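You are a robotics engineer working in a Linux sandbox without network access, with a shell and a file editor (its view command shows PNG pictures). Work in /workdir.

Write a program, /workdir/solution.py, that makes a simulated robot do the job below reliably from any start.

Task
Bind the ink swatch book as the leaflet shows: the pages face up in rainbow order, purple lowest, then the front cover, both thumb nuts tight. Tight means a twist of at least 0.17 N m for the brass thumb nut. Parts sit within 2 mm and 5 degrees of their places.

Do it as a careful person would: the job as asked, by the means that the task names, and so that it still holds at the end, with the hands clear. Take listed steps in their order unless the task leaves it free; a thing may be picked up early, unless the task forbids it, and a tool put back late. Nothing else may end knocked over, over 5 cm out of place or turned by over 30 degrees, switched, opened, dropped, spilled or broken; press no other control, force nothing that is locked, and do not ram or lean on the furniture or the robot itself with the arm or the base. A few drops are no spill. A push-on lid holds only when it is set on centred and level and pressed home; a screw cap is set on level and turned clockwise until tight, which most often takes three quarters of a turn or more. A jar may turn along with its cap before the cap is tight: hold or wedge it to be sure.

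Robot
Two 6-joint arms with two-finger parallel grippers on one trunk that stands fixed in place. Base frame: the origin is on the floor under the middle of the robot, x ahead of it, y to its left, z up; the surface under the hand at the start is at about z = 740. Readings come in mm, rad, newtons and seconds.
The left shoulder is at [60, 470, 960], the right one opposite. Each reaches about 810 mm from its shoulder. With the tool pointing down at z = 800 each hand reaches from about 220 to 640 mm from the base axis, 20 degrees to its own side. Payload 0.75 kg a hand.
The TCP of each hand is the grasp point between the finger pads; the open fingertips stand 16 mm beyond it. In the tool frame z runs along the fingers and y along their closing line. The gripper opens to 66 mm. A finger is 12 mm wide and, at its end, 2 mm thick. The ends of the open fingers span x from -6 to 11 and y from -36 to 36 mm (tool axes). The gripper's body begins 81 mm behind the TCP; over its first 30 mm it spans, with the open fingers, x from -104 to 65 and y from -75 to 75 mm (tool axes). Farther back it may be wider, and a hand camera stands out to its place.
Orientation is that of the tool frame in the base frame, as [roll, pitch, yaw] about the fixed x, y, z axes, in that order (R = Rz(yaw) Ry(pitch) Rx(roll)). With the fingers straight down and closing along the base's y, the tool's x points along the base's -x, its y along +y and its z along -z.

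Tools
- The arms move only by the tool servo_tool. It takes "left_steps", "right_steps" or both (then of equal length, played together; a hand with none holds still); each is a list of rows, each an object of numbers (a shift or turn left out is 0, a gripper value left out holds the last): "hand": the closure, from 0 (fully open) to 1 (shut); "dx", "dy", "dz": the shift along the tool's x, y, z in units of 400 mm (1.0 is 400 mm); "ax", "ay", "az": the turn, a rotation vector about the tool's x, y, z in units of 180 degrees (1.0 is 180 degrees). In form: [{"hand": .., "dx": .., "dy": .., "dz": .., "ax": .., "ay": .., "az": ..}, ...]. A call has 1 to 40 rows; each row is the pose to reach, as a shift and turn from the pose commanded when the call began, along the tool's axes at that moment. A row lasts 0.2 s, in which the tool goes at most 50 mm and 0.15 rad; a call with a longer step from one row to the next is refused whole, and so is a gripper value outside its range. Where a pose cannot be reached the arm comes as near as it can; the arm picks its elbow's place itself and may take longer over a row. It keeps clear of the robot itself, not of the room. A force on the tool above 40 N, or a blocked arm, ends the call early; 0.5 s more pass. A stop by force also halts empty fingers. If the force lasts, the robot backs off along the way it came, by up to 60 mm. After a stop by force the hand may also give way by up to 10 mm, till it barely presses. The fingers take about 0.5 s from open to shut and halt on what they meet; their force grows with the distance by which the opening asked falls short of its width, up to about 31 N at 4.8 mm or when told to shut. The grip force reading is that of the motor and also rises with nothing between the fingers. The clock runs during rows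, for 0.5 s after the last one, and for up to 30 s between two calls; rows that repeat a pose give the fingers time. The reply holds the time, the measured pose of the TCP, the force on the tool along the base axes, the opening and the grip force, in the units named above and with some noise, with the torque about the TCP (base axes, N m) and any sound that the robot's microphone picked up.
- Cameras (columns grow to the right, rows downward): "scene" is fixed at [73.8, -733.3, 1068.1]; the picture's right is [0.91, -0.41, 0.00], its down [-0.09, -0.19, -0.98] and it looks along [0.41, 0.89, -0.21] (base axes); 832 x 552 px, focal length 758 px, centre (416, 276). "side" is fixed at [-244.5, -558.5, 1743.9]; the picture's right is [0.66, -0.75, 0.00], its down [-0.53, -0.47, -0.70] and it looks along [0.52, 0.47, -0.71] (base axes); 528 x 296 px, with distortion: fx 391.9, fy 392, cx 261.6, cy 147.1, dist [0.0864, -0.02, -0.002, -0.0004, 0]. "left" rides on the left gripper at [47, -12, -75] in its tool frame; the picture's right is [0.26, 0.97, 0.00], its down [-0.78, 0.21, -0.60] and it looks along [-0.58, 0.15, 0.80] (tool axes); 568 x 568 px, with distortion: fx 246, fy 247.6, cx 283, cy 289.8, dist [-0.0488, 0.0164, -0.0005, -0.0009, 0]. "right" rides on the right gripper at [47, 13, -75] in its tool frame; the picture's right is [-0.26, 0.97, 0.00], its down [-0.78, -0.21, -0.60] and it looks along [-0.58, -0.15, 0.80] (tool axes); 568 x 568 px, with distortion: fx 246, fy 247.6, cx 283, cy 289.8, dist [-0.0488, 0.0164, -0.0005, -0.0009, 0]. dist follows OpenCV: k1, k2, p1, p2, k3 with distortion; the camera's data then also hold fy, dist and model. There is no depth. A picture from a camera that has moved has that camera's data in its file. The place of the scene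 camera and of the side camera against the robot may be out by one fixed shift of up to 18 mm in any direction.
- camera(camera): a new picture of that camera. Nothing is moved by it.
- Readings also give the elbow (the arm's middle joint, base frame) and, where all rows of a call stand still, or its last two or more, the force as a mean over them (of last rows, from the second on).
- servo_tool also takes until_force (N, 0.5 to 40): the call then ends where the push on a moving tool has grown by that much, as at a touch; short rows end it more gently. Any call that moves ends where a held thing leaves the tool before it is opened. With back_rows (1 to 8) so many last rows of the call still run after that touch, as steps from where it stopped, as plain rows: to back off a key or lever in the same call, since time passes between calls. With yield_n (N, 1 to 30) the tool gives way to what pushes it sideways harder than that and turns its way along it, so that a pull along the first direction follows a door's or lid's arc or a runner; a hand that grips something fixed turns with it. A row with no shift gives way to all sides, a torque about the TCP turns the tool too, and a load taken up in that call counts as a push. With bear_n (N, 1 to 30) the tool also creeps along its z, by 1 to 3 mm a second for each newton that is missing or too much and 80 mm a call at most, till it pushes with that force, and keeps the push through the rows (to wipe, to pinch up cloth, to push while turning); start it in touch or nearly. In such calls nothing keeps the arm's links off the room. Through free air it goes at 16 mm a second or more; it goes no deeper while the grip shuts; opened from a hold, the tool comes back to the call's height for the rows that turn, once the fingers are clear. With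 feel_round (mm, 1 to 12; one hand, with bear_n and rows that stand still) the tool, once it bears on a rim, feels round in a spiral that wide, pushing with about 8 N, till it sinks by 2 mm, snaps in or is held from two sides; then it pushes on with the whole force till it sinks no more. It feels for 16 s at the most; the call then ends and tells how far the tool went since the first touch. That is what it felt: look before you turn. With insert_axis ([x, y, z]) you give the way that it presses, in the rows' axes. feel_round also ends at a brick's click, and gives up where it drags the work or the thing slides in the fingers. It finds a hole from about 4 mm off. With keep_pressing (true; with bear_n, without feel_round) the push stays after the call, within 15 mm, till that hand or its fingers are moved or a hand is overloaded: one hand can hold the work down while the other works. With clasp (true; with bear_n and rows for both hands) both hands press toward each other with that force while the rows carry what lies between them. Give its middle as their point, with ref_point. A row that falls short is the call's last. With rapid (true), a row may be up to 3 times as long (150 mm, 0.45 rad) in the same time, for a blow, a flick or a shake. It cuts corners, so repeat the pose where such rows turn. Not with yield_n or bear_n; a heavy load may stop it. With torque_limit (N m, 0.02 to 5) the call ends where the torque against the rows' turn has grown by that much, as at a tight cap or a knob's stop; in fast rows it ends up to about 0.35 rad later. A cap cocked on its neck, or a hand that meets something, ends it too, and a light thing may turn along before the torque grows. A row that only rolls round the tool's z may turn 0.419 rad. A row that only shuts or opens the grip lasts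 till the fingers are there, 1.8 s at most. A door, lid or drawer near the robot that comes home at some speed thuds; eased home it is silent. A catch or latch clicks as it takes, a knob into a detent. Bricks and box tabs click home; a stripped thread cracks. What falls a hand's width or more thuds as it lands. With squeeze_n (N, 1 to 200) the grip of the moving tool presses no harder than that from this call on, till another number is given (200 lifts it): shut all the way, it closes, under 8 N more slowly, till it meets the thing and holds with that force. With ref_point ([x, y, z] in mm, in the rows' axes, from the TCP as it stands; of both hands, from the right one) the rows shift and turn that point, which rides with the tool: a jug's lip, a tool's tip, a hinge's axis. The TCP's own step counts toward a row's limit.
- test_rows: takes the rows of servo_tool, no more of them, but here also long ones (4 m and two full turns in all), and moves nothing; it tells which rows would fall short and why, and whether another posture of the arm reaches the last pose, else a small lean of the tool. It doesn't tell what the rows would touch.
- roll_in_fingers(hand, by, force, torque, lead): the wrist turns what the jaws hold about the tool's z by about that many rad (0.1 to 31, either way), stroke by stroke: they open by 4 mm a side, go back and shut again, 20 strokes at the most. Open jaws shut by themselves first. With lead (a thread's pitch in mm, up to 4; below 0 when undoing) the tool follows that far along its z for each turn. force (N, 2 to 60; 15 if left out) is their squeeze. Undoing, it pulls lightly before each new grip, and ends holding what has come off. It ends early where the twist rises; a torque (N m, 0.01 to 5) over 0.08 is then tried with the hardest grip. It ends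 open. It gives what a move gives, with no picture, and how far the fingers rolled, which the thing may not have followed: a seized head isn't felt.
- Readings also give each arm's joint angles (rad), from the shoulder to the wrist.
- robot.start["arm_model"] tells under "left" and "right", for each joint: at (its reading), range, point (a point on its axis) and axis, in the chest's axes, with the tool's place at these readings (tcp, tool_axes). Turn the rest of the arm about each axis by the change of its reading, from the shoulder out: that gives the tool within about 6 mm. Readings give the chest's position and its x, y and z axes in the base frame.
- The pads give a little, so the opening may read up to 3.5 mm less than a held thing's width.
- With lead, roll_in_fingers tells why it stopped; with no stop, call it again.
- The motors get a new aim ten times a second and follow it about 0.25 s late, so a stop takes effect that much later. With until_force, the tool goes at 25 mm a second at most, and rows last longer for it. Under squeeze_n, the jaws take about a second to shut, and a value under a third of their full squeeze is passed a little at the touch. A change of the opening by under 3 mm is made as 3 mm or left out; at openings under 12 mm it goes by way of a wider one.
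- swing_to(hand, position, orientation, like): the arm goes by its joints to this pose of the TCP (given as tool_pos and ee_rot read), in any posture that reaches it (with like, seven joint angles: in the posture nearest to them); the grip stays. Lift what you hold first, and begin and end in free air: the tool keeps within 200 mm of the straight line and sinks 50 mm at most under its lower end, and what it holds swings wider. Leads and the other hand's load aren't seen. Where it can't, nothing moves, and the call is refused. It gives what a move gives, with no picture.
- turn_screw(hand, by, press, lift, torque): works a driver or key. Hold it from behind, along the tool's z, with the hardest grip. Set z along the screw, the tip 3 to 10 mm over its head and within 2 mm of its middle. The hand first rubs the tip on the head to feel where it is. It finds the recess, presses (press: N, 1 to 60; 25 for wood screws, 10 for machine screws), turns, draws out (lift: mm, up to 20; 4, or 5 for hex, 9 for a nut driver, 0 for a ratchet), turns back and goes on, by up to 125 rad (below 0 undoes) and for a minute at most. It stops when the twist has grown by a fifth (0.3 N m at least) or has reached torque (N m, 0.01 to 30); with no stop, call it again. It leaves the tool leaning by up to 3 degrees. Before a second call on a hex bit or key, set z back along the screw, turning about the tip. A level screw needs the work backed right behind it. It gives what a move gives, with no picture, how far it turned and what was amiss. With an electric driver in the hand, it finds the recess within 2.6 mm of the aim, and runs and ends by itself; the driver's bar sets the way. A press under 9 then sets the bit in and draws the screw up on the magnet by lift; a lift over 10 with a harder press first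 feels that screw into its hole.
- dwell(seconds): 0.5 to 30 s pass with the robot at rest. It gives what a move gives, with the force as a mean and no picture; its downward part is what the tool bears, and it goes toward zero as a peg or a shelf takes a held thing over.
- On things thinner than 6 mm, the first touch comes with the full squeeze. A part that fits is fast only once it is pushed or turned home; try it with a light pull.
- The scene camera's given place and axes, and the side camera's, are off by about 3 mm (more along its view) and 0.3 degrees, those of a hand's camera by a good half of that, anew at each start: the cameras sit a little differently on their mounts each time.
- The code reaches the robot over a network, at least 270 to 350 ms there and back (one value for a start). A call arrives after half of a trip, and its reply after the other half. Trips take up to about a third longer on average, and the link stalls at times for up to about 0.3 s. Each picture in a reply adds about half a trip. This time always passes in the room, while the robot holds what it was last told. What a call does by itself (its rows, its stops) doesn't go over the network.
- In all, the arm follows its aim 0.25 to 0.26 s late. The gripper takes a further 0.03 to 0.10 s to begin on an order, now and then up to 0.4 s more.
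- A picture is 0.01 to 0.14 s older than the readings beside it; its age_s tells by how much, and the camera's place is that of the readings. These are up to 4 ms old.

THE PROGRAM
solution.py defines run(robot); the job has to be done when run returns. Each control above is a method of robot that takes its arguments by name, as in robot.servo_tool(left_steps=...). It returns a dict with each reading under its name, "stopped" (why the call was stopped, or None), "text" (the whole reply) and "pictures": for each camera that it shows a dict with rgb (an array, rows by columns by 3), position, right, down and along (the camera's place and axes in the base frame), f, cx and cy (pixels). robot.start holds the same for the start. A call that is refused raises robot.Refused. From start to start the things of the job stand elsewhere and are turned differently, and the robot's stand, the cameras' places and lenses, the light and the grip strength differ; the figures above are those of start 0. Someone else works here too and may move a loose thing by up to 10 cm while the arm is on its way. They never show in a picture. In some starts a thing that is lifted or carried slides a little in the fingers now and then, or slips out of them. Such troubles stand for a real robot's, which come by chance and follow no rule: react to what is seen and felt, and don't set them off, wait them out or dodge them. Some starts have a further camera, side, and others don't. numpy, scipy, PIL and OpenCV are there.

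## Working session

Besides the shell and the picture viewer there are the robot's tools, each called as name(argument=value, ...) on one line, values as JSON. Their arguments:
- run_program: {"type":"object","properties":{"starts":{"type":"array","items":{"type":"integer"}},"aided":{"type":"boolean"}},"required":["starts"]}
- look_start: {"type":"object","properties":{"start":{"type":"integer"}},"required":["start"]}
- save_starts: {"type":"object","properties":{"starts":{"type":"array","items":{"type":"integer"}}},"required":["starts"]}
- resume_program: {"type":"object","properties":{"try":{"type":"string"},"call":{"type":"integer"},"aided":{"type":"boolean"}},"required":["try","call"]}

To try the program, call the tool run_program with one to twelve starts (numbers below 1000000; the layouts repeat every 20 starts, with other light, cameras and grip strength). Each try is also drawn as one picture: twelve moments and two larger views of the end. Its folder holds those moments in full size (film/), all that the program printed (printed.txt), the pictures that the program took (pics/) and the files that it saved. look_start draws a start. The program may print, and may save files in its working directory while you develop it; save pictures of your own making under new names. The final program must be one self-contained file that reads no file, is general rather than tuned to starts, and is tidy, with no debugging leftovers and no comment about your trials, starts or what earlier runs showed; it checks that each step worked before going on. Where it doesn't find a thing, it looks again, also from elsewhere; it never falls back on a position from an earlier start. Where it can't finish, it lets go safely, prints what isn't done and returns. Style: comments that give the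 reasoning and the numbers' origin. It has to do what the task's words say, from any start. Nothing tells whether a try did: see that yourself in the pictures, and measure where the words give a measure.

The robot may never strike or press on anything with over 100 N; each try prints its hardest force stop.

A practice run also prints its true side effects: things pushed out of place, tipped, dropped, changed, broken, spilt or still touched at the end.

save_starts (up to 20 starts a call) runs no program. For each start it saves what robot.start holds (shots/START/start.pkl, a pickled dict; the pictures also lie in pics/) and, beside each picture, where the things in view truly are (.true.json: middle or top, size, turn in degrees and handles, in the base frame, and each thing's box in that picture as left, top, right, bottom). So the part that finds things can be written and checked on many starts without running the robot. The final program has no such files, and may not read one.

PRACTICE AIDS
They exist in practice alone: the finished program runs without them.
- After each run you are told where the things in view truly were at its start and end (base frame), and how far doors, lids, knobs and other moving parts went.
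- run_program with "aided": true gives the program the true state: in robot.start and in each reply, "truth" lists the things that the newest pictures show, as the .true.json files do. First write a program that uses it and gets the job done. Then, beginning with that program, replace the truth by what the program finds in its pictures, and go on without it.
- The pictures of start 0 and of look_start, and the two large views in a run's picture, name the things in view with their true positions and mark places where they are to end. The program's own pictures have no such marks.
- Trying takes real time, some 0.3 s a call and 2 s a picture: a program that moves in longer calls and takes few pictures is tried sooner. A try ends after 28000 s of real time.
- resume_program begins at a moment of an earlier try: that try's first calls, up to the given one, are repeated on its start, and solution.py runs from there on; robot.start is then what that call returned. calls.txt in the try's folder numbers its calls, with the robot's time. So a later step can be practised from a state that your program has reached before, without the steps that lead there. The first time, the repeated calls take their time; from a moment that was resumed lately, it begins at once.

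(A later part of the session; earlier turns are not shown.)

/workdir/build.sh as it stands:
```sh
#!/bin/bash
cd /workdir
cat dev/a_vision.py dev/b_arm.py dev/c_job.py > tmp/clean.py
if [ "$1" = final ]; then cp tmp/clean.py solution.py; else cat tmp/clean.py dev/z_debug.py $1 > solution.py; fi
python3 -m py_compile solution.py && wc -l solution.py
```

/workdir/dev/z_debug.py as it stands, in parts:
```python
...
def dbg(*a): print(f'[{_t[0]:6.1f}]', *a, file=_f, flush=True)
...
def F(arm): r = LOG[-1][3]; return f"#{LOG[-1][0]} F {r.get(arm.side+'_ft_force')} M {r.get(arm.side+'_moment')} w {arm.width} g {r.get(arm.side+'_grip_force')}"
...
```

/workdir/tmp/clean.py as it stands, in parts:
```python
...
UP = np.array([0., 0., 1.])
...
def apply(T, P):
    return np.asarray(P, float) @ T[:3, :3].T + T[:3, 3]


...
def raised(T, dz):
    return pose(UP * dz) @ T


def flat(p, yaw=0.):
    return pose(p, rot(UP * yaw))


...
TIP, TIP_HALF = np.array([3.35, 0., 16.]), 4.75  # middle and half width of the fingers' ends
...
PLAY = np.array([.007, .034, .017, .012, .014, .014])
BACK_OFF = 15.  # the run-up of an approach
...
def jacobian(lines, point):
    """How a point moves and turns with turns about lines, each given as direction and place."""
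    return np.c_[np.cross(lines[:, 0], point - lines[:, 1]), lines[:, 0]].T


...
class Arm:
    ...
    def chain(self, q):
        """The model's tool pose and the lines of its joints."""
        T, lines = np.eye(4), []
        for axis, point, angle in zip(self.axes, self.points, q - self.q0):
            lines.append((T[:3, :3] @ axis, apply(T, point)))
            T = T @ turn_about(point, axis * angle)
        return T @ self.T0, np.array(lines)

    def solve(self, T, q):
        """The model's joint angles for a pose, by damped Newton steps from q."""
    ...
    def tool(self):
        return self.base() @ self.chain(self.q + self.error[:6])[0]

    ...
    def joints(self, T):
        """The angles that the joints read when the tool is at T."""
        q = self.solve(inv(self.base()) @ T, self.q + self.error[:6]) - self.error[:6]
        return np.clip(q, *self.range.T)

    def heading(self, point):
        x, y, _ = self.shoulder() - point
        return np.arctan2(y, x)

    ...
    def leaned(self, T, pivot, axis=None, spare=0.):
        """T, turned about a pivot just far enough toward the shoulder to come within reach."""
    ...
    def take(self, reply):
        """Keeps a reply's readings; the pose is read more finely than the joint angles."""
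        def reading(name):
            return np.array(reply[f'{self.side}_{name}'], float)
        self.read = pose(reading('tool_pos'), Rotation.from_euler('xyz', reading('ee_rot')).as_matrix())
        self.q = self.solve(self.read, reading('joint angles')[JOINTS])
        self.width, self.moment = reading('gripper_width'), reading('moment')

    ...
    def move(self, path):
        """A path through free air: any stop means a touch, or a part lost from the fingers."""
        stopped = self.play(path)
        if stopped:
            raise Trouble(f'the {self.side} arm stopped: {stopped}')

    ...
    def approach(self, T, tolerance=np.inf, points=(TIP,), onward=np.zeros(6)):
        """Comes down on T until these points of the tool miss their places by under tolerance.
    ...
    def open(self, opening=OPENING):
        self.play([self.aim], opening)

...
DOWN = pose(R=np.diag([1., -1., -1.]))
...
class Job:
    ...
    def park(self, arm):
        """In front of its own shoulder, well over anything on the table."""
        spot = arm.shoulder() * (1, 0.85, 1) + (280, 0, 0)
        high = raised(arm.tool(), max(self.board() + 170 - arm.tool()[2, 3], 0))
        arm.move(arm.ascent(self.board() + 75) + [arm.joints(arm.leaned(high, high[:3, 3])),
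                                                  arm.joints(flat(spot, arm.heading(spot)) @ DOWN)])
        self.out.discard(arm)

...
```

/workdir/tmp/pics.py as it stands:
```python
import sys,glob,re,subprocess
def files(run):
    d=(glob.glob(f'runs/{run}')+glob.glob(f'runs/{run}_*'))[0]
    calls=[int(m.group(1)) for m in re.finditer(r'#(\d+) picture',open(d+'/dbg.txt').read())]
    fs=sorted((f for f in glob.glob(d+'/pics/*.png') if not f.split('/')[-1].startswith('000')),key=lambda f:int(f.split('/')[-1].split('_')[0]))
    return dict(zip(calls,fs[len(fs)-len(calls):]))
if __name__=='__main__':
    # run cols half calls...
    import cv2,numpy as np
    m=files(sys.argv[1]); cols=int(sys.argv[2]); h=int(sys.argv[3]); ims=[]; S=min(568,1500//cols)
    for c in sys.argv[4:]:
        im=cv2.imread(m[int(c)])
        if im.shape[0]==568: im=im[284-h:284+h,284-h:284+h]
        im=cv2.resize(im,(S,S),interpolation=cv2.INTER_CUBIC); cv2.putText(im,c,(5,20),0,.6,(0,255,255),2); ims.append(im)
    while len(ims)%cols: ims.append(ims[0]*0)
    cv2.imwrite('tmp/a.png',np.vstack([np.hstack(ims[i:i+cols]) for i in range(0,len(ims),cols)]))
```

```bash
cd /workdir && cat > dev/x4.py <<'E'
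def _run(robot):
    job = Job(robot); arm = job.arms[0]
    job.park(job.arms[1]); job.out = {arm}
    def st(tag, q0): dbg(tag, 'dq', (arm.q - q0) * 1e3, 'tip', apply(arm.tool(), TIP) - apply(arm.chain(q0 + arm.error[:6])[0], TIP) - arm.error[6:9], 'aim-q', (arm.aim - arm.q) * 1e3, F(arm))
    for spot in ((434, 175, 880), (530, 85, 860)):
        T = flat(spot, arm.heading(np.array(spot))) @ DOWN
        T = arm.leaned(T, T[:3, 3], spare=11.)
        arm.move([arm.joints(raised(T, 40))]); arm.approach(T); arm.approach(T)
        q0 = arm.q.copy(); dbg('q', q0)
        for k in range(8): arm.move([arm.aim]); st('zero1', q0)
        for k in range(8): arm.move([arm.aim] * 5); st('zero5', q0)
        for k in range(4): arm.take(robot.dwell(seconds=1)); st('dwell', q0)
        for k in range(4): arm.move([arm.aim]); st('zero1', q0)
        q = arm.joints(T); tool, lines = arm.chain(q)
        back = np.linalg.solve(jacobian(lines, tool[:3, 3]), np.r_[BACK_OFF * UP, 0, 0, 0])
        kick = 1.4 * PLAY * np.sign(back + 0.002); dbg('back', back * 1e3)
        for name, prof in (('now', [(1, 1), (1, 1), (1, .5), (1, .1), (.6, 0), (.3, 0), (.12, 0), (0, 0), (0, 0)]),
                           ('line8', [(1, 1), (1, 1)] + [(f, f) for f in np.linspace(1, 0, 9)[1:]]),
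                           ('line30', [(1, 1), (1, 1)] + [(f, f) for f in np.linspace(1, 0, 31)[1:]]),
                           ('exp', [(1, 1), (1, 1)] + [(f, f) for f in np.linspace(1, 0, 17)[1:] ** 2]),
                           ('jump', [(1, 1), (1, 1), (1, 1), (1, 1), (0, 0), (0, 0)])):
            D = []
            for k in range(8):
                arm.move([q + back * 2] * 2 + [q + back * b + kick * c for b, c in prof]); st(name, q)
                D.append(np.r_[(arm.q - q) * 1e3, apply(arm.tool(), TIP) - apply(T, TIP)])
            dbg('RESULT', name, np.mean(D, 0), np.std(D, 0, ddof=1))
E
./build.sh dev/x4.py
```

```text
1319 solution.py
```

run_program(starts=[7])

```text
start 7: the program ran to its end; ended at 426 s after 135 calls; force stops 0; side effects: none; picture: runs/013_start7/film.png
truly, at the start (base frame, mm): purple swatch page middle [516.0, -105.0, 761.0], turned -90.0 degrees; blue swatch page middle [604.0, 275.0, 761.0], turned -90.0 degrees; green swatch page middle [428.0, -105.0, 761.0], turned -90.0 degrees; yellow swatch page middle [428.0, 275.0, 761.0], turned -90.0 degrees; orange swatch page middle [604.0, -105.0, 761.0], turned -90.0 degrees; red swatch page middle [516.0, 275.0, 761.0], turned -90.0 degrees; front cover middle [612.0, 85.0, 761.0], turned -90.0 degrees; brass thumb nut middle [412.0, 139.0, 757.0], turned 38.0 degrees; brass thumb nut middle [421.0, 57.0, 757.0], turned 71.0 degrees; back cover with posts middle [520.0, 85.0, 780.0], turned -90.0 degrees; swatch book board middle [520.0, 85.0, 753.0], turned -90.0 degrees; leaf-stamped t-shirt middle [548.0, -356.0, 770.0], its own corners (two of the hem, then the upper outer ends) [[567.0, -307.0, 742.0], [562.0, -373.0, 741.0], [565.0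, -440.0, 741.0], [509.0, -293.0, 741.0]], the middle of its top edge [537.0, -409.0, 767.0], 21% lying open
truly, at the end (base frame, mm): purple swatch page middle [516.0, -105.0, 761.0], turned -90.0 degrees; blue swatch page middle [604.0, 275.0, 761.0], turned -90.0 degrees; green swatch page middle [428.0, -105.0, 761.0], turned -90.0 degrees; yellow swatch page middle [428.0, 275.0, 761.0], turned -90.0 degrees; orange swatch page middle [604.0, -105.0, 761.0], turned -90.0 degrees; red swatch page middle [516.0, 275.0, 761.0], turned -90.0 degrees; front cover middle [612.0, 85.0, 761.0], turned -90.0 degrees; brass thumb nut middle [412.0, 139.0, 757.0], turned 38.0 degrees; brass thumb nut middle [421.0, 57.0, 757.0], turned 71.0 degrees; back cover with posts middle [520.0, 85.0, 780.0], turned -90.0 degrees; swatch book board middle [520.0, 85.0, 753.0], turned -90.0 degrees; leaflet middle [795.0, 36.0, 873.0], turned -85.0 degrees; leaf-stamped t-shirt middle [548.0, -356.0, 770.0], its own corners (two of the hem, then the upper outer ends) [[567.0, -307.0, 742.0], [562.0, -373.0, 741.0], [565.0, -440.0, 741.0], [509.0, -293.0, 741.0]], the middle of its top edge [537.0, -409.0, 767.0], 21% lying open; folded yellow t-shirt middle [500.0, -664.0, 771.0], turned -89.0 degrees; folded yellow t-shirt middle [510.0, -660.0, 750.0], turned -91.0 degrees
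```

```bash
cd /workdir && python3 - <<'E'
import re
for l in open('runs/013_start7/dbg.txt'):
    l=re.sub(r' M \[.*','',l.rstrip()); l=re.sub(r' +',' ',l)
    l=re.sub(r' dq \[.*?\]','',l)
    print(l[:170])
E
```

```text
[ 0.0] saw cover(0.86,[ 0.2 0. -0.2]) red(0.93,[-0.1 -0.1 0.2]) green(0.96,[-0.1 0.2 0.2]) blue(0.86,[-0.2 -0.1 0.2]) | marks 4
[ 0.0] saw green(0.95,[ 0. -0.1 -0.2]) orange(0.99,[ 0. 0. -0.]) purple(0.97,[ 0.1 -0. -0.2]) | marks 6
[ 7.5] approach left [434. 175. 880.] x 1 miss [ 1.5 -3.04 7.37 -1.08 -0.7 -0.05] lag [-0.01 13.18 3.76 -7.9 4.46 3.83] #3 F [0.5, -1.0, 1.1]
[ 11.3] approach left [434. 175. 880.] x 1 miss [-0.28 -0.79 0.34 0.25 0.27 0.07] lag [-0.95 10.9 8.28 -7.62 -1.02 2.21] #4 F [0.4, -1.2, 1.6]
[ 11.3] q [ 0.67 0.5 1.44 -0.01 1.19 -0.02]
[ 12.3] zero1 tip [-0.22 0.31 -0.8 ] aim-q [-1.82 9.02 10.68 -7.34 -4.78 0.64] #5 F [0.6, -0.8, 1.6]
[ 13.3] zero1 tip [-0.35 0.73 -1.08] aim-q [-1.31 8.42 10.65 -7.31 -6.15 1.15] #6 F [0.7, -0.2, 1.1]
[ 14.3] zero1 tip [-0.45 0.93 -1.38] aim-q [-1.11 8.69 9.11 -7.31 -4.88 1.34] #7 F [0.0, -0.4, 0.3]
[ 15.3] zero1 tip [-0.66 1.24 -1.88] aim-q [-0.88 9.16 6.52 -7.31 -2.76 1.56] #8 F [-0.3, -0.9, 1.5]
[ 16.2] zero1 tip [-0.68 1.36 -2.17] aim-q [-0.73 7.71 7.94 -7.28 -4.72 1.71] #9 F [-0.3, 0.6, 1.4]
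[ 17.2] zero1 tip [-0.79 1.46 -2.36] aim-q [-0.69 7.91 6.88 -7.28 -3.86 1.74] #10 F [-0.3, 0.9, 1.4]
[ 18.2] zero1 tip [-0.69 1.56 -2.56] aim-q [-0.4 7.6 6.69 -7.28 -3.36 2.03] #11 F [0.8, 0.1, 0.8]
[ 19.2] zero1 tip [-0.82 1.68 -2.75] aim-q [-0.38 6.52 7.82 -7.25 -5.42 2.05] #12 F [0.5, -0.1, 1.6]
[ 21.0] zero5 tip [-0.93 1.88 -3.35] aim-q [-0.19 6.4 5.88 -7.22 -3.36 0.22] #13 F [-0.3, 0.2, 0.3]
[ 22.8] zero5 tip [-0.93 1.98 -3.65] aim-q [-0.02 6.22 5.11 -7.22 -2.41 0.38] #14 F [-1.1, -1.2, 0.8]
[ 24.6] zero5 tip [-0.94 2.29 -3.74] aim-q [ 0.46 6.05 5.04 -7.21 -3.17 0.87] #15 F [-0.8, -0.1, 0.6]
[ 26.3] zero5 tip [-1.05 2.39 -4.04] aim-q [ 0.5 6.12 3.86 -7.21 -2.05 0.9 ] #16 F [-1.7, 0.7, 0.8]
[ 28.1] zero5 tip [-0.85 2.29 -4.34] aim-q [ 0.59 5.03 4.63 -7.21 -1.74 0.99] #17 F [-0.6, 0.3, 0.4]
[ 29.9] zero5 tip [-0.89 2.4 -4.53] aim-q [ 1.16 3.69 6.21 -8.26 -4. 1.97] #18 F [-0.1, 0.5, 0.2]
[ 31.7] zero5 tip [-0.89 2.4 -4.73] aim-q [ 1.16 3.44 5.93 -8.26 -3.46 1.97] #19 F [-0.7, 1.0, 1.2]
[ 33.5] zero5 tip [-0.99 2.5 -4.83] aim-q [ 1.2 3.76 5.03 -8.26 -2.87 2. ] #20 F [-0.7, -0.2, 1.6]
[ 35.2] dwell tip [-0.99 2.6 -5.03] aim-q [ 1.36 3.7 4.41 -8.26 -2.2 2.16] #21 F [-0.5, 0.3, 0.9]
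[ 37.0] dwell tip [-1.01 2.74 -5.22] aim-q [ 1.09 2.38 5.96 -7.14 -4.41 1.48] #22 F [-0.5, 0.5, 0.2]
[ 38.8] dwell tip [-0.91 2.84 -5.52] aim-q [ 1.39 1.94 5.62 -7.14 -3.64 1.77] #23 F [-0.8, -0.1, 0.7]
[ 40.6] dwell tip [-0.91 2.84 -5.72] aim-q [ 1.39 1.68 5.35 -7.14 -3.1 1.77] #24 F [0.1, 0.5, 0.5]
[ 41.6] zero1 tip [-0.91 2.94 -5.72] aim-q [ 1.55 1.88 5.01 -7.14 -2.96 1.93] #25 F [0.1, 0.2, 0.1]
[ 42.5] zero1 tip [-0.92 2.94 -5.82] aim-q [ 1.55 1.75 4.87 -7.14 -2.69 1.93] #26 F [-0.5, 0.0, 0.0]
[ 43.5] zero1 tip [-0.92 2.94 -5.92] aim-q [ 1.55 1.62 4.73 -7.14 -2.42 1.93] #27 F [-0.5, 0.2, 0.7]
[ 44.5] zero1 tip [-0.92 2.95 -6.02] aim-q [ 1.55 1.49 4.59 -7.14 -2.16 1.93] #28 F [-0.4, -0.1, -0.2]
[ 44.5] back [ -0. -18.87 -21.67 0.08 40.54 -0.2 ]
[ 47.5] now tip [ 1.43 -2.42 8.23] aim-q [ 0.93 14.32 6.58 -7.62 -3.49 -0.35] #29 F [0.4, -0.7, 0.9]
[ 50.5] now tip [ 0.66 -3.14 5.95] aim-q [-1.25 8.53 8.29 -7.68 -4.42 3.48] #30 F [-0.7, -0.5, 1.2]
[ 53.5] now tip [ 1.81 -3.88 8.42] aim-q [-0.94 9.23 15.91 -7.75 -9.74 3.81] #31 F [1.2, -0.1, 0.9]
[ 56.5] now tip [ 1.79 -3.93 7.49] aim-q [-1.65 12.26 7.45 -6.24 1.73 -4.45] #32 F [-0.1, -0.2, 2.2]
[ 59.5] now tip [ 1.25 -3.12 7.32] aim-q [-0.42 13.61 4.52 -7.74 1.27 1.35] #33 F [0.7, -1.2, 1.6]
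[ 62.5] now tip [ 1.78 -3.35 7.5 ] aim-q [-0.12 13.45 5.43 -7.7 2.52 -0.35] #34 F [0.7, -0.4, 1.9]
[ 65.5] now tip [ 1.89 -3.18 6.93] aim-q [ 0.27 8.61 11.63 -7.6 -4.83 -0.03] #35 F [0.5, -1.4, 0.8]
[ 68.5] now tip [ 1.15 -2.63 7.52] aim-q [ 0.24 15.11 2.71 -7.68 1.59 -0.01] #36 F [1.5, -0.5, 1.5]
[ 68.5] RESULT now [ 0.37 -11.89 -7.82 7.5 1.92 -0.43 1.49 -3.32 7.82] [0.87 2.7 4.22 0.51 4.37 2.59 0.43 0.53 0.76]
[ 71.7] line8 tip [ 0.71 -3.49 8.24] aim-q [-1.8 12.6 9.53 -7.51 -6.72 -2.13] #37 F [1.2, -0.3, 1.1]
[ 74.9] line8 tip [ 1.32 -4.09 7.22] aim-q [-1.95 9.31 11.49 -7.65 -4.39 0.77] #38 F [0.3, -1.1, 1.9]
[ 78.1] line8 tip [ 0.75 -3.63 7.52] aim-q [-1.94 14.11 4.39 -7.58 0.91 -2.23] #39 F [0.9, -0.3, 1.6]
[ 81.3] line8 tip [ 1.8 -3.64 7.42] aim-q [ 0.3 9.91 11.15 -9.72 -3.68 -1.18] #40 F [0.4, -1.1, 1.0]
[ 84.5] line8 tip [ 0.78 -3.24 8.05] aim-q [ -1.8 10.6 12.25 -6.33 -10.43 1.41] #41 F [-0.1, -0.3, 1.6]
[ 87.7] line8 tip [ 0.59 -3.87 6.94] aim-q [-2.57 9.85 9.56 -7.55 -5. -0.88] #42 F [-0.8, 1.1, 0.6]
[ 90.8] line8 tip [ 1.25 -3.63 7.71] aim-q [-0.79 13.06 6.86 -8.9 -0.54 3.42] #43 F [1.2, -1.1, 1.6]
[ 94.0] line8 tip [ 1.55 -3.26 7.32] aim-q [-1.24 11.2 8.64 -5.42 -2.39 2.63] #44 F [1.4, -1.0, 1.0]
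[ 94.0] RESULT line8 [ 1.47 -11.33 -9.23 7.58 4.03 -0.23 1.11 -3.72 7.95] [0.89 1.74 2.61 1.34 3.56 2.15 0.45 0.28 0.43]
[ 101.7] line30 tip [ 1.41 -3.02 6.53] aim-q [-1.54 8.99 9.58 -4.14 -4.12 -1.15] #45 F [-0.2, -0.4, 0.8]
[ 109.3] line30 tip [ 1.65 -3.37 7.22] aim-q [-1.31 10.62 9.25 -5.33 -2.43 0.53] #46 F [-0.1, -1.4, 1.0]
[ 116.9] line30 tip [ 0.46 -2.26 4.55] aim-q [-0.12 10.42 0.06 -7.5 3.93 -2.43] #47 F [-2.7, 1.9, 0.0]
[ 124.5] line30 tip [ 1.8 -3.07 6.43] aim-q [ 0.38 8.46 10.11 -7.81 -3.17 5.17] #48 F [0.0, -0.7, 1.0]
[ 132.2] line30 tip [ 0.57 -2.76 5.55] aim-q [-0.78 10.38 3.69 -7.55 0.34 -1.08] #49 F [-0.8, 0.6, -0.1]
[ 139.8] line30 tip [ 2.25 -2.65 6.41] aim-q [ 0.23 9.56 8.19 -4.36 -0.29 2.69] #50 F [-0.3, -0.8, 1.0]
[ 147.4] line30 tip [ 1.6 -3.16 5.83] aim-q [-0.62 8.06 8.65 -6.28 -1.28 -1.41] #51 F [-1.1, 0.6, 0.4]
[ 155.0] line30 tip [ 1.91 -3.41 6.71] aim-q [-0.08 9.24 9.79 -7.54 -1.63 -2.39] #52 F [-0.2, -1.1, 1.1]
[ 155.0] RESULT line30 [ 0.48 -9.47 -7.42 6.32 1.08 0.01 1.47 -3.07 6.55] [0.7 0.95 3.61 1.52 2.49 2.68 0.63 0.39 0.83]
[ 159.8] exp tip [ 1.28 -2.34 5.24] aim-q [ 0.33 9.06 4.85 -6.39 0.52 1.58] #53 F [-1.1, 0.5, 1.2]
[ 164.6] exp tip [ 1.14 -3.38 6.82] aim-q [-1.97 11.41 6.5 -5.29 -0.47 -5.15] #54 F [0.7, -1.1, 1.5]
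[ 169.4] exp tip [ 1.24 -3.27 7.81] aim-q [ 0.19 14.63 4.55 -9.77 1.2 -1.24] #55 F [0.8, -1.0, 1.6]
[ 174.2] exp tip [ 0.84 -2.35 5.86] aim-q [ 0.26 9.52 6.26 -7.55 -3.37 -0.05] #56 F [0.2, -0.8, 1.6]
[ 179.0] exp tip [ 1.02 -2.91 6.04] aim-q [-1.85 9.61 6.77 -4.25 -1.92 1.57] #57 F [-0.8, 0.0, 0.1]
[ 183.8] exp tip [ 1. -3.34 7.03] aim-q [-0.25 12.06 6.1 -9.7 -0.79 -1.73] #58 F [0.4, -1.5, 1.5]
[ 188.6] exp tip [ 1.65 -3.23 8.01] aim-q [-0.1 13.23 7.64 -7.66 -1.46 -0.36] #59 F [0.9, -1.2, 1.6]
[ 193.4] exp tip [ 1.62 -3.07 7.83] aim-q [-0.41 10.66 11.37 -6.41 -6.61 1.84] #60 F [0.7, -0.7, 1.4]
[ 193.4] RESULT exp [ 0.47 -11.27 -6.76 7.13 1.61 0.44 1.24 -3.1 7.23] [0.92 1.96 2.12 1.96 2.47 2.33 0.29 0.42 1.03]
[ 196.0] jump tip [ 1.1 -3.63 6.23] aim-q [-2.42 8.17 9.91 -5.39 -3.64 -1.56] #61 F [0.9, -0.9, 1.4]
[ 198.6] jump tip [ 1.98 -3.91 7.52] aim-q [ 0.12 7.63 15.41 -9.83 -7.67 2.66] #62 F [0.5, 0.3, 1.0]
[ 201.2] jump tip [ 1.59 -3.45 8.1 ] aim-q [-0.51 14.47 5.85 -7.77 1.08 1.27] #63 F [0.3, -1.8, 1.6]
[ 203.8] jump tip [ 1.16 -3.22 7.62] aim-q [-0.7 14.02 4.9 -7.77 0.48 2.08] #64 F [1.0, -0.6, 1.4]
[ 206.4] jump tip [ 1.26 -4.9 6.93] aim-q [-2.51 6.04 15.98 -9.55 -7.63 -4.07] #65 F [0.0, -1.4, 0.8]
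[ 209.0] jump tip [ 1.29 -4.17 7.23] aim-q [-2.17 7.83 14.03 -7.48 -7.45 -2.52] #66 F [0.7, -1.5, 1.7]
[ 211.6] jump tip [ 0.39 -3.82 6.81] aim-q [-3.25 15.15 0.09 -6.36 6.19 -2. ] #67 F [0.5, -0.6, 1.9]
[ 214.2] jump tip [ 0.89 -3.76 8.51] aim-q [-2. 16.12 4.5 -7.51 0.79 -4.31] #68 F [0.5, -0.8, 1.9]
[ 214.2] RESULT jump [ 1.68 -11.18 -8.83 7.71 2.23 1.06 1.22 -3.97 7.77] [1.17 4.11 5.88 1.47 5.16 2.73 0.47 0.51 0.73]
[ 218.5] approach left [530. 85. 860.] x 1 miss [-0.2 -0.26 -4.17 0.3 0.42 0.12] lag [ -1.42 -3.4 22.88 -7.81 -10.36 -0.41] #70 F [1.2, -2.2, 1.3]
[ 222.3] approach left [530. 85. 860.] x 1 miss [-0.52 0.58 3.13 0.14 -0.04 0.15] lag [ -1.77 -0.55 22.68 -6.39 -13.49 -2.23] #71 F [1.0, -1.0, 0.6]
[ 222.3] q [ 0.69 0.93 0.73 -0.01 1.31 -0.01]
[ 223.3] zero1 tip [-0.12 0.33 -0.91] aim-q [ -1.97 3.39 19.02 -5. -14.28 -3.9 ] #72 F [0.9, -0.7, 1.1]
[ 224.3] zero1 tip [-0.04 0.65 -1.31] aim-q [ -1.46 2.66 19.2 -5.08 -14.73 -3.38] #73 F [0.5, -0.3, 1.1]
[ 225.3] zero1 tip [-0.14 0.75 -1.71] aim-q [ -1.43 3.35 16.55 -5.08 -12.76 -3.37] #74 F [1.0, -0.9, 0.6]
[ 226.3] zero1 tip [-0.17 0.78 -2.2 ] aim-q [ -1.45 0.58 20.42 -5.05 -15.86 -3.36] #75 F [-0.2, -0.1, 0.1]
[ 227.2] zero1 tip [-0.27 0.88 -2.5 ] aim-q [ -1.42 1.33 17.99 -5.05 -14.17 -3.35] #76 F [-0.1, 0.3, 0.9]
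[ 228.2] zero1 tip [-0.37 1.28 -2.79] aim-q [ -1.06 3.26 13.27 -4.93 -11.39 -4.02] #77 F [0.5, 0.3, 1.0]
[ 229.2] zero1 tip [-0.41 1.4 -3.09] aim-q [ -0.93 1.03 16.79 -4.93 -14.68 -3.87] #78 F [0.4, 0.4, 1.0]
[ 230.2] zero1 tip [-0.31 1.41 -3.69] aim-q [ -0.82 0.19 16.38 -4.95 -13.44 -3.77] #79 F [-0.8, 0.9, 0.7]
[ 232.0] zero5 tip [-0.32 1.61 -4.19] aim-q [ -0.55 0.71 13.71 -4.99 -11.29 -3.51] #80 F [-0.9, 0.2, 1.0]
[ 233.8] zero5 tip [-0.54 1.53 -4.38] aim-q [ -0.92 -1.3 17.13 -4.9 -14.7 -3.86] #81 F [-1.0, 0.5, 0.6]
[ 235.5] zero5 tip [-0.55 1.73 -4.68] aim-q [ -0.65 -0.66 14.91 -4.94 -13.1 -3.6 ] #82 F [-2.3, 1.6, 1.1]
[ 237.3] zero5 tip [-0.55 1.74 -5.08] aim-q [ -0.65 -0.9 14.02 -4.94 -11.98 -3.61] #83 F [-2.7, 0.7, 0.6]
[ 239.1] zero5 tip [-0.47 1.85 -5.38] aim-q [ -0.41 -2.39 16.01 -4.96 -13.47 -3.35] #84 F [-0.3, 1.0, 0.4]
[ 240.9] zero5 tip [-0.47 1.95 -5.58] aim-q [ -0.28 -2.11 14.79 -4.99 -12.54 -3.22] #85 F [-1.5, 1.1, 0.5]
[ 242.7] zero5 tip [-0.27 2.25 -5.88] aim-q [ 0.35 -2.06 13.69 -5.09 -11.48 -2.59] #86 F [-1.1, 0.8, 0.4]
[ 244.5] zero5 tip [-0.18 2.35 -6.18] aim-q [ 0.59 -2.33 13.2 -5.13 -10.72 -2.34] #87 F [-0.7, 1.3, 0.2]
[ 246.2] dwell tip [-0.18 2.35 -6.38] aim-q [ 0.59 -2.45 12.76 -5.13 -10.17 -2.34] #88 F [-2.3, 0.4, 0.2]
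[ 248.0] dwell tip [-0.31 2.58 -6.67] aim-q [ 0.68 -3.81 14.6 -4.95 -12.65 -3.26] #89 F [-0.6, 1.3, 0.2]
[ 249.8] dwell tip [-0.31 2.58 -6.87] aim-q [ 0.68 -3.93 14.17 -4.94 -12.09 -3.27] #90 F [-0.8, 0.6, -0.6]
[ 251.6] dwell tip [-0.31 2.68 -7.07] aim-q [ 0.81 -3.65 12.96 -4.96 -11.16 -3.14] #91 F [-1.5, 1.1, 0.5]
[ 252.6] zero1 tip [-0.31 2.58 -7.27] aim-q [ 0.68 -4.18 13.3 -4.94 -10.98 -3.28] #92 F [-1.8, 0.3, 0.3]
[ 253.5] zero1 tip [-0.31 2.58 -7.37] aim-q [ 0.68 -4.24 13.08 -4.94 -10.7 -3.28] #93 F [-1.0, 0.2, 0.3]
[ 254.5] zero1 tip [-0.31 2.68 -7.47] aim-q [ 0.81 -3.9 12.09 -4.96 -10.05 -3.15] #94 F [-0.6, 0.9, 0.9]
[ 255.5] zero1 tip [-0.32 2.68 -7.57] aim-q [ 0.81 -3.96 11.87 -4.96 -9.77 -3.15] #95 F [-0.5, 0.1, 0.7]
[ 255.5] back [ -0. -8.41 -34. 0.05 42.41 -0.2 ]
[ 258.5] now tip [ 1.49 -2.73 5.54] aim-q [ 0.44 1.81 15.41 -7.33 -4.36 2. ] #96 F [2.1, -0.6, 1.5]
[ 261.5] now tip [ 0.96 -1.55 6.97] aim-q [ 0.29 3.29 17.86 -4.1 -13.23 1.04] #97 F [-0.9, -0.6, 1.0]
[ 264.5] now tip [ 0.95 -3.73 7.33] aim-q [-2.24 4.09 16.8 -4.77 -5.98 -1.3 ] #98 F [1.7, -0.9, 1.2]
[ 267.5] now tip [ 0.18 -3.34 7.35] aim-q [-1.59 5.44 14.57 -7.55 -8.16 -1.91] #99 F [1.7, -0.8, 1.6]
[ 270.6] now tip [ 0.78 -2.92 5.55] aim-q [-0.74 3.27 12.73 -6.69 -4.13 -1.28] #100 F [1.4, -2.2, 1.5]
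[ 273.6] now tip [ 1.45 -2.63 7.95] aim-q [ 0.77 -0.66 28.55 -7.97 -18.04 -0.49] #101 F [0.3, -0.8, 1.6]
[ 276.6] now tip [ 0.72 -3.07 5.76] aim-q [ -1.03 -2.68 25.34 -6.56 -14.79 -1.61] #102 F [2.5, -0.7, 1.3]
[ 279.6] now tip [ 2.22 -3.21 7.83] aim-q [ -0.15 -2.95 32.25 -5.14 -16.39 0.85] #103 F [0.8, -1.2, 0.8]
[ 279.6] RESULT now [ 0.53 -1.45 -20.44 6.26 10.63 0.34 1.11 -3.03 7.3 ] [1.06 3.18 7.25 1.42 5.63 1.45 0.62 0.65 1.02]
[ 282.8] line8 tip [-0.34 -2.37 2.98] aim-q [ -2.05 -2.7 16.62 -4.23 -11.02 -3.18] #104 F [-5.8, 4.2, -0.6]
[ 286.2] line8 tip [ 0.92 -3.28 7.04] aim-q [-0.47 5.99 12.14 -8.41 -3.29 1.38] #105 F [1.9, -1.2, 1.1]
[ 289.4] line8 tip [ 0.26 -2.51 7.06] aim-q [-0.51 5.62 13.48 -7.47 -9.24 3.06] #106 F [-0.4, 0.2, 1.2]
[ 292.6] line8 tip [ 0.63 -3.16 6.64] aim-q [-0.94 7.77 7.39 -7.49 -0.29 2.65] #107 F [0.6, 0.4, 1.1]
[ 295.9] line8 tip [-0.15 -2.27 2.88] aim-q [ -1.57 -3.35 17.54 -4.69 -11.29 -0.63] #108 F [-5.4, 4.0, -0.3]
[ 299.1] line8 tip [ 0.51 -2.27 4.87] aim-q [-0.18 1.36 14.56 -6.73 -8.05 -0.72] #109 F [-2.7, 1.5, -0.3]
[ 302.3] line8 tip [-1.1 -1.88 2.5 ] aim-q [-1.6 0.13 9.75 -5.98 -9. -4.25] #110 F [-5.3, 5.3, -0.6]
[ 305.5] line8 tip [-0.66 -2.68 3.77] aim-q [-2.1 7.73 -1.6 -6.2 3.75 -3.71] #111 F [2.2, -1.3, 0.3]
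[ 305.5] RESULT line8 [ 1.18 -2.82 -11.23 6.4 6.05 0.67 0.03 -2.69 5.23] [0.75 4.54 6.18 1.43 5.5 2.87 0.69 0.47 1.96]
[ 313.1] line30 tip [ 0.42 -1.88 5.37] aim-q [ 0.19 3.79 11.56 -6.61 -7.48 -1.38] #112 F [-2.5, 2.2, 0.3]
[ 320.7] line30 tip [-0.93 -1.32 3.3 ] aim-q [-2.43 2.21 8.42 -1.03 -9.68 -4.35] #113 F [-6.4, 5.6, -0.7]
[ 328.3] line30 tip [ 0.52 -3.24 5.96] aim-q [ -0.46 0.57 19.5 -9.42 -10.24 -3.28] #114 F [1.4, -1.4, 0.8]
[ 335.9] line30 tip [-0.63 -1.85 4.69] aim-q [-0.65 4.69 7.86 -7.25 -7.69 -3.01] #115 F [-2.7, 2.3, 1.5]
[ 343.6] line30 tip [ 0.17 -3.16 5.15] aim-q [-2.64 2.34 13.42 -3.84 -5.87 -5.84] #116 F [1.4, -1.3, 1.0]
[ 351.2] line30 tip [-0.2 -2.64 5.96] aim-q [-3.11 6.88 7.37 -1.68 -4.33 -6.86] #117 F [1.3, -2.3, 0.3]
[ 358.8] line30 tip [ 1.4 -3.23 7.62] aim-q [-2.01 6.89 12.15 -2.18 -2.11 -4.7 ] #118 F [0.4, -0.4, 0.2]
[ 366.4] line30 tip [ 1.25 -3.53 6.93] aim-q [-1.84 3.21 17.14 -4.25 -5.45 -3.98] #119 F [1.3, -2.4, 0.4]
[ 366.4] RESULT line30 [ 1.62 -3.82 -12.18 4.53 6.61 4.18 0.27 -2.74 6.14] [1.17 2.24 4.41 2.98 2.72 1.7 0.83 0.82 1.34]
[ 371.2] exp tip [ 0.02 -3.69 6.44] aim-q [-1.92 9.85 2.6 -8.39 3.4 -3.95] #120 F [2.4, -1.8, 1.7]
[ 376.0] exp tip [-0.86 -1.24 2.3 ] aim-q [-1.55 1.57 6.3 -3.07 -6.95 -3.96] #121 F [-5.2, 5.1, -0.4]
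[ 380.8] exp tip [-1.81 -1.56 -0.29] aim-q [-2.03 3.36 -5.83 -5.72 3.35 -5.72] #122 F [-5.9, 3.9, -1.0]
[ 385.6] exp tip [-0.97 -2.18 3.18] aim-q [-3.24 5.62 0.92 -1.98 -0.61 -4.94] #123 F [-5.0, 3.4, -0.5]
[ 390.4] exp tip [ 0.95 -2.1 5.56] aim-q [ 0.48 3.06 13.39 -6.7 -6.58 -1.07] #124 F [-0.1, 0.3, 1.2]
[ 395.2] exp tip [ 0.15 -2.89 4.96] aim-q [-1.61 3.48 10.57 -5.91 -4.18 -5.28] #125 F [2.2, -1.6, 1.6]
[ 400.1] exp tip [-0.22 -2.24 3.78] aim-q [-1.09 1.84 10.21 -6.15 -6.17 -3.72] #126 F [-4.9, 3.5, -0.6]
[ 404.9] exp tip [ 0.54 -2.77 5.65] aim-q [-2.32 6.6 6.53 -2.25 -0.2 -3.99] #127 F [0.3, -0.3, 1.1]
[ 404.9] RESULT exp [ 1.66 -4.42 -5.59 5.02 2.24 4.08 -0.26 -2.47 4.46] [1.07 2.79 6.21 2.31 4.31 1.42 0.9 0.78 2.2 ]
[ 407.5] jump tip [ 1.09 -4.02 7.74] aim-q [ -1.75 -2.04 30.3 -6.87 -16.39 -0.29] #128 F [0.4, -0.9, 1.8]
[ 410.1] jump tip [ 1.41 -3.74 6.73] aim-q [-1. -0.1 22.98 -7.06 -9. 0.5 ] #129 F [0.9, -1.3, 1.9]
[ 412.7] jump tip [ 1.24 -2.64 6.35] aim-q [ 0.97 1. 19.9 -9.26 -10.07 1.03] #130 F [-1.7, 1.4, 0.7]
[ 415.3] jump tip [ 2.14 -3.93 6.93] aim-q [ 0.03 -9.14 41.42 -8.49 -21.44 -2.1 ] #131 F [1.0, -1.7, 1.6]
[ 417.9] jump tip [ 0.87 -2.52 7.35] aim-q [ -0.23 3.97 17.52 -6.38 -10.62 -2.83] #132 F [2.2, -0.5, 1.5]
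[ 420.5] jump tip [ 0.75 -3.53 6.74] aim-q [-2.33 5.68 11.74 -4.35 -2.51 -3.46] #133 F [1.2, -1.8, 1.5]
[ 423.1] jump tip [ 0.64 -3.2 7.84] aim-q [-2.27 5.4 16.19 -3.69 -8.67 -1.59] #134 F [0.9, -1.6, 1.9]
[ 425.9] jump tip [-0.61 -2.58 5.07] aim-q [-2.46 10.09 -1.92 -4.66 2.73 -1.53] #135 F [-0.7, 0.1, 0.8]
[ 425.9] RESULT jump [ 1.13 -1.86 -19.76 6.34 9.5 1.28 0.96 -3.41 7.36] [ 1.28 5.86 12.78 1.99 7.47 1.58 0.79 0.63 0.89]
[ 425.9] left [-0.21 0.74 -0.18 0.31 0.69 0.99] [ 0.05 -0.14 -0.48] [ 0.04 0.03 0.01 -0. 0. -0. ]
[ 425.9] right [-0.42 0.17 -0.48 1.15 1.25 0.91] [-0.05 0.14 0.48] [ 0.01 -0. 0. 0. 0.01 0. ]
[ 425.9] rests {'cover': [606.9, 86.8, 757.9], 'blue': [601.4, 276.3, 753.2], 'green': [430.4, -102.8, 764.2], 'red': [513.0, 274.8, 754.4], 'orange': [605.2, -95.9, 766.
[ 425.9] real 230.03675723075867 calls 135
```

```bash
cd /workdir && cat tmp/off.py tmp/pp.py; grep -n "picture\|BIND" runs/011_start1/dbg.txt | grep -B1 BIND | grep picture | head -20; ls runs/011_start1/pics | head -8; grep -h RECOVER runs/011_*/dbg.txt
```

```text
"""offline helpers: load pictures and state of a run"""
import sys, json, pickle, glob, cv2, numpy as np
sys.path.insert(0, '/workdir/tmp')
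exec(open('/workdir/dev/a_vision.py').read() + open('/workdir/dev/b_arm.py').read() + open('/workdir/dev/c_job.py').read())
from pics import files
np.set_printoptions(precision=2, suppress=True, linewidth=200)
def shot(f):
    d = json.load(open(f[:-4] + '.json')); d['rgb'] = cv2.imread(f)[..., ::-1]; return d
def arm_of(run, n, side=0):
    st = pickle.load(open(f'/workdir/runs/{run}/state{n}.pkl', 'rb')); a = Arm.__new__(Arm); a.__dict__.update(st['arms'][side]); return a, st
def at(run, call, arm):
    L = {n: r for n, _, _, r in pickle.load(open(f'/workdir/runs/{run}/log.pkl', 'rb'))}
    arm.take(L[call - 1]); pic = Picture(shot(files(run)[call])); pic.mask_fingers(arm.mount(), arm.width); return pic
def draw(pic, items, scale=2):
    im = cv2.resize(np.uint8(pic.img[..., ::-1] * (0.6 + 0.4 * pic.free[..., None])), None, fx=scale, fy=scale, interpolation=cv2.INTER_CUBIC)
    for T, E, m in items:
        uv = (pic.project(apply(T, E[:, :3])) + .5) * scale - .5
        for i, p in enumerate(uv): cv2.circle(im, tuple(np.int32(np.round(p))), 1, (0, 255, 0) if m is None or m[i] else (0, 0, 255), -1)
    return im
# usage: pp.py cols S  run:call[:x0,y0,size] ...
import sys,cv2,numpy as np
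sys.path.insert(0,'/workdir/tmp')
from pics import files
cols=int(sys.argv[1]); S=int(sys.argv[2]); ims=[]
for a in sys.argv[3:]:
    p=a.split(':'); im=cv2.imread(files(p[0])[int(p[1])])
    if len(p)>2: x,y,s=map(int,p[2].split(',')); im=im[y:y+s,x:x+s]
    im=cv2.resize(im,(S,S),interpolation=cv2.INTER_CUBIC); cv2.putText(im,p[0][-7:]+' #'+p[1],(5,20),0,.6,(0,255,255),2); ims.append(im)
while len(ims)%cols: ims.append(ims[0]*0)
cv2.imwrite('/workdir/tmp/a.png',np.vstack([np.hstack(ims[i:i+cols]) for i in range(0,len(ims),cols)]))
3:[   7.9]    #4 picture left
32:[  61.6]    #33 picture left
59:[ 115.4]    #59 picture left
86:[ 169.7]    #85 picture left
113:[ 215.6]    #109 picture left
133:[ 258.7]    #129 picture right
158:[ 329.4]    #159 picture left
185:[ 386.1]    #186 picture left
212:[ 430.8]    #210 picture left
000_left.json
000_left.png
000_right.json
000_right.png
000_scene.json
000_scene.png
000_side.json
000_side.png
[1058.1] RECOVER <run_path>.Trouble: the nut part cannot be made out in the fingers
[1367.3] RECOVER <run_path>.Trouble: the nut part cannot be made out in the fingers
[1455.5] RECOVER <run_path>.Trouble: the nut is no longer where it was
[1662.6] RECOVER <run_path>.Trouble: a loose nut is nowhere to be seen
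[1858.3] RECOVER <run_path>.Trouble: a loose nut is nowhere to be seen
[2054.5] RECOVER <run_path>.Trouble: a loose nut is nowhere to be seen
[2148.9] RECOVER <run_path>.Trouble: the nut is no longer where it was
[2355.0] RECOVER <run_path>.Trouble: a loose nut is nowhere to be seen
[2448.5] RECOVER <run_path>.Trouble: the nut is no longer where it was
[2450.6] RECOVER <run_path>.Trouble: it failed again and again
[ 412.9] RECOVER <run_path>.Trouble: the left arm stays 3.6 mm off its aim
[ 546.4] RECOVER <run_path>.Trouble: the left arm stopped: stopped in row 8 (left hand): the held thing left the tool; the commanded pose is now the measured one
[ 187.4] RECOVER <run_path>.Trouble: the left arm stays 2.6 mm off its aim
[ 461.5] RECOVER <run_path>.Trouble: the right arm stays 5.2 mm off its aim
[ 540.8] RECOVER <run_path>.Trouble: the right arm stays 3.2 mm off its aim
[ 859.8] RECOVER <run_path>.Trouble: the left arm stays 2.7 mm off its aim
```

```bash
cd /workdir && python3 tmp/pp.py 3 500 011_start1:33 011_start1:59 011_start1:85 011_start1:109 011_start1:159 011_start1:186 011_start1:210 011_start1:412 011_start1:430
```

```text
(no output)
```

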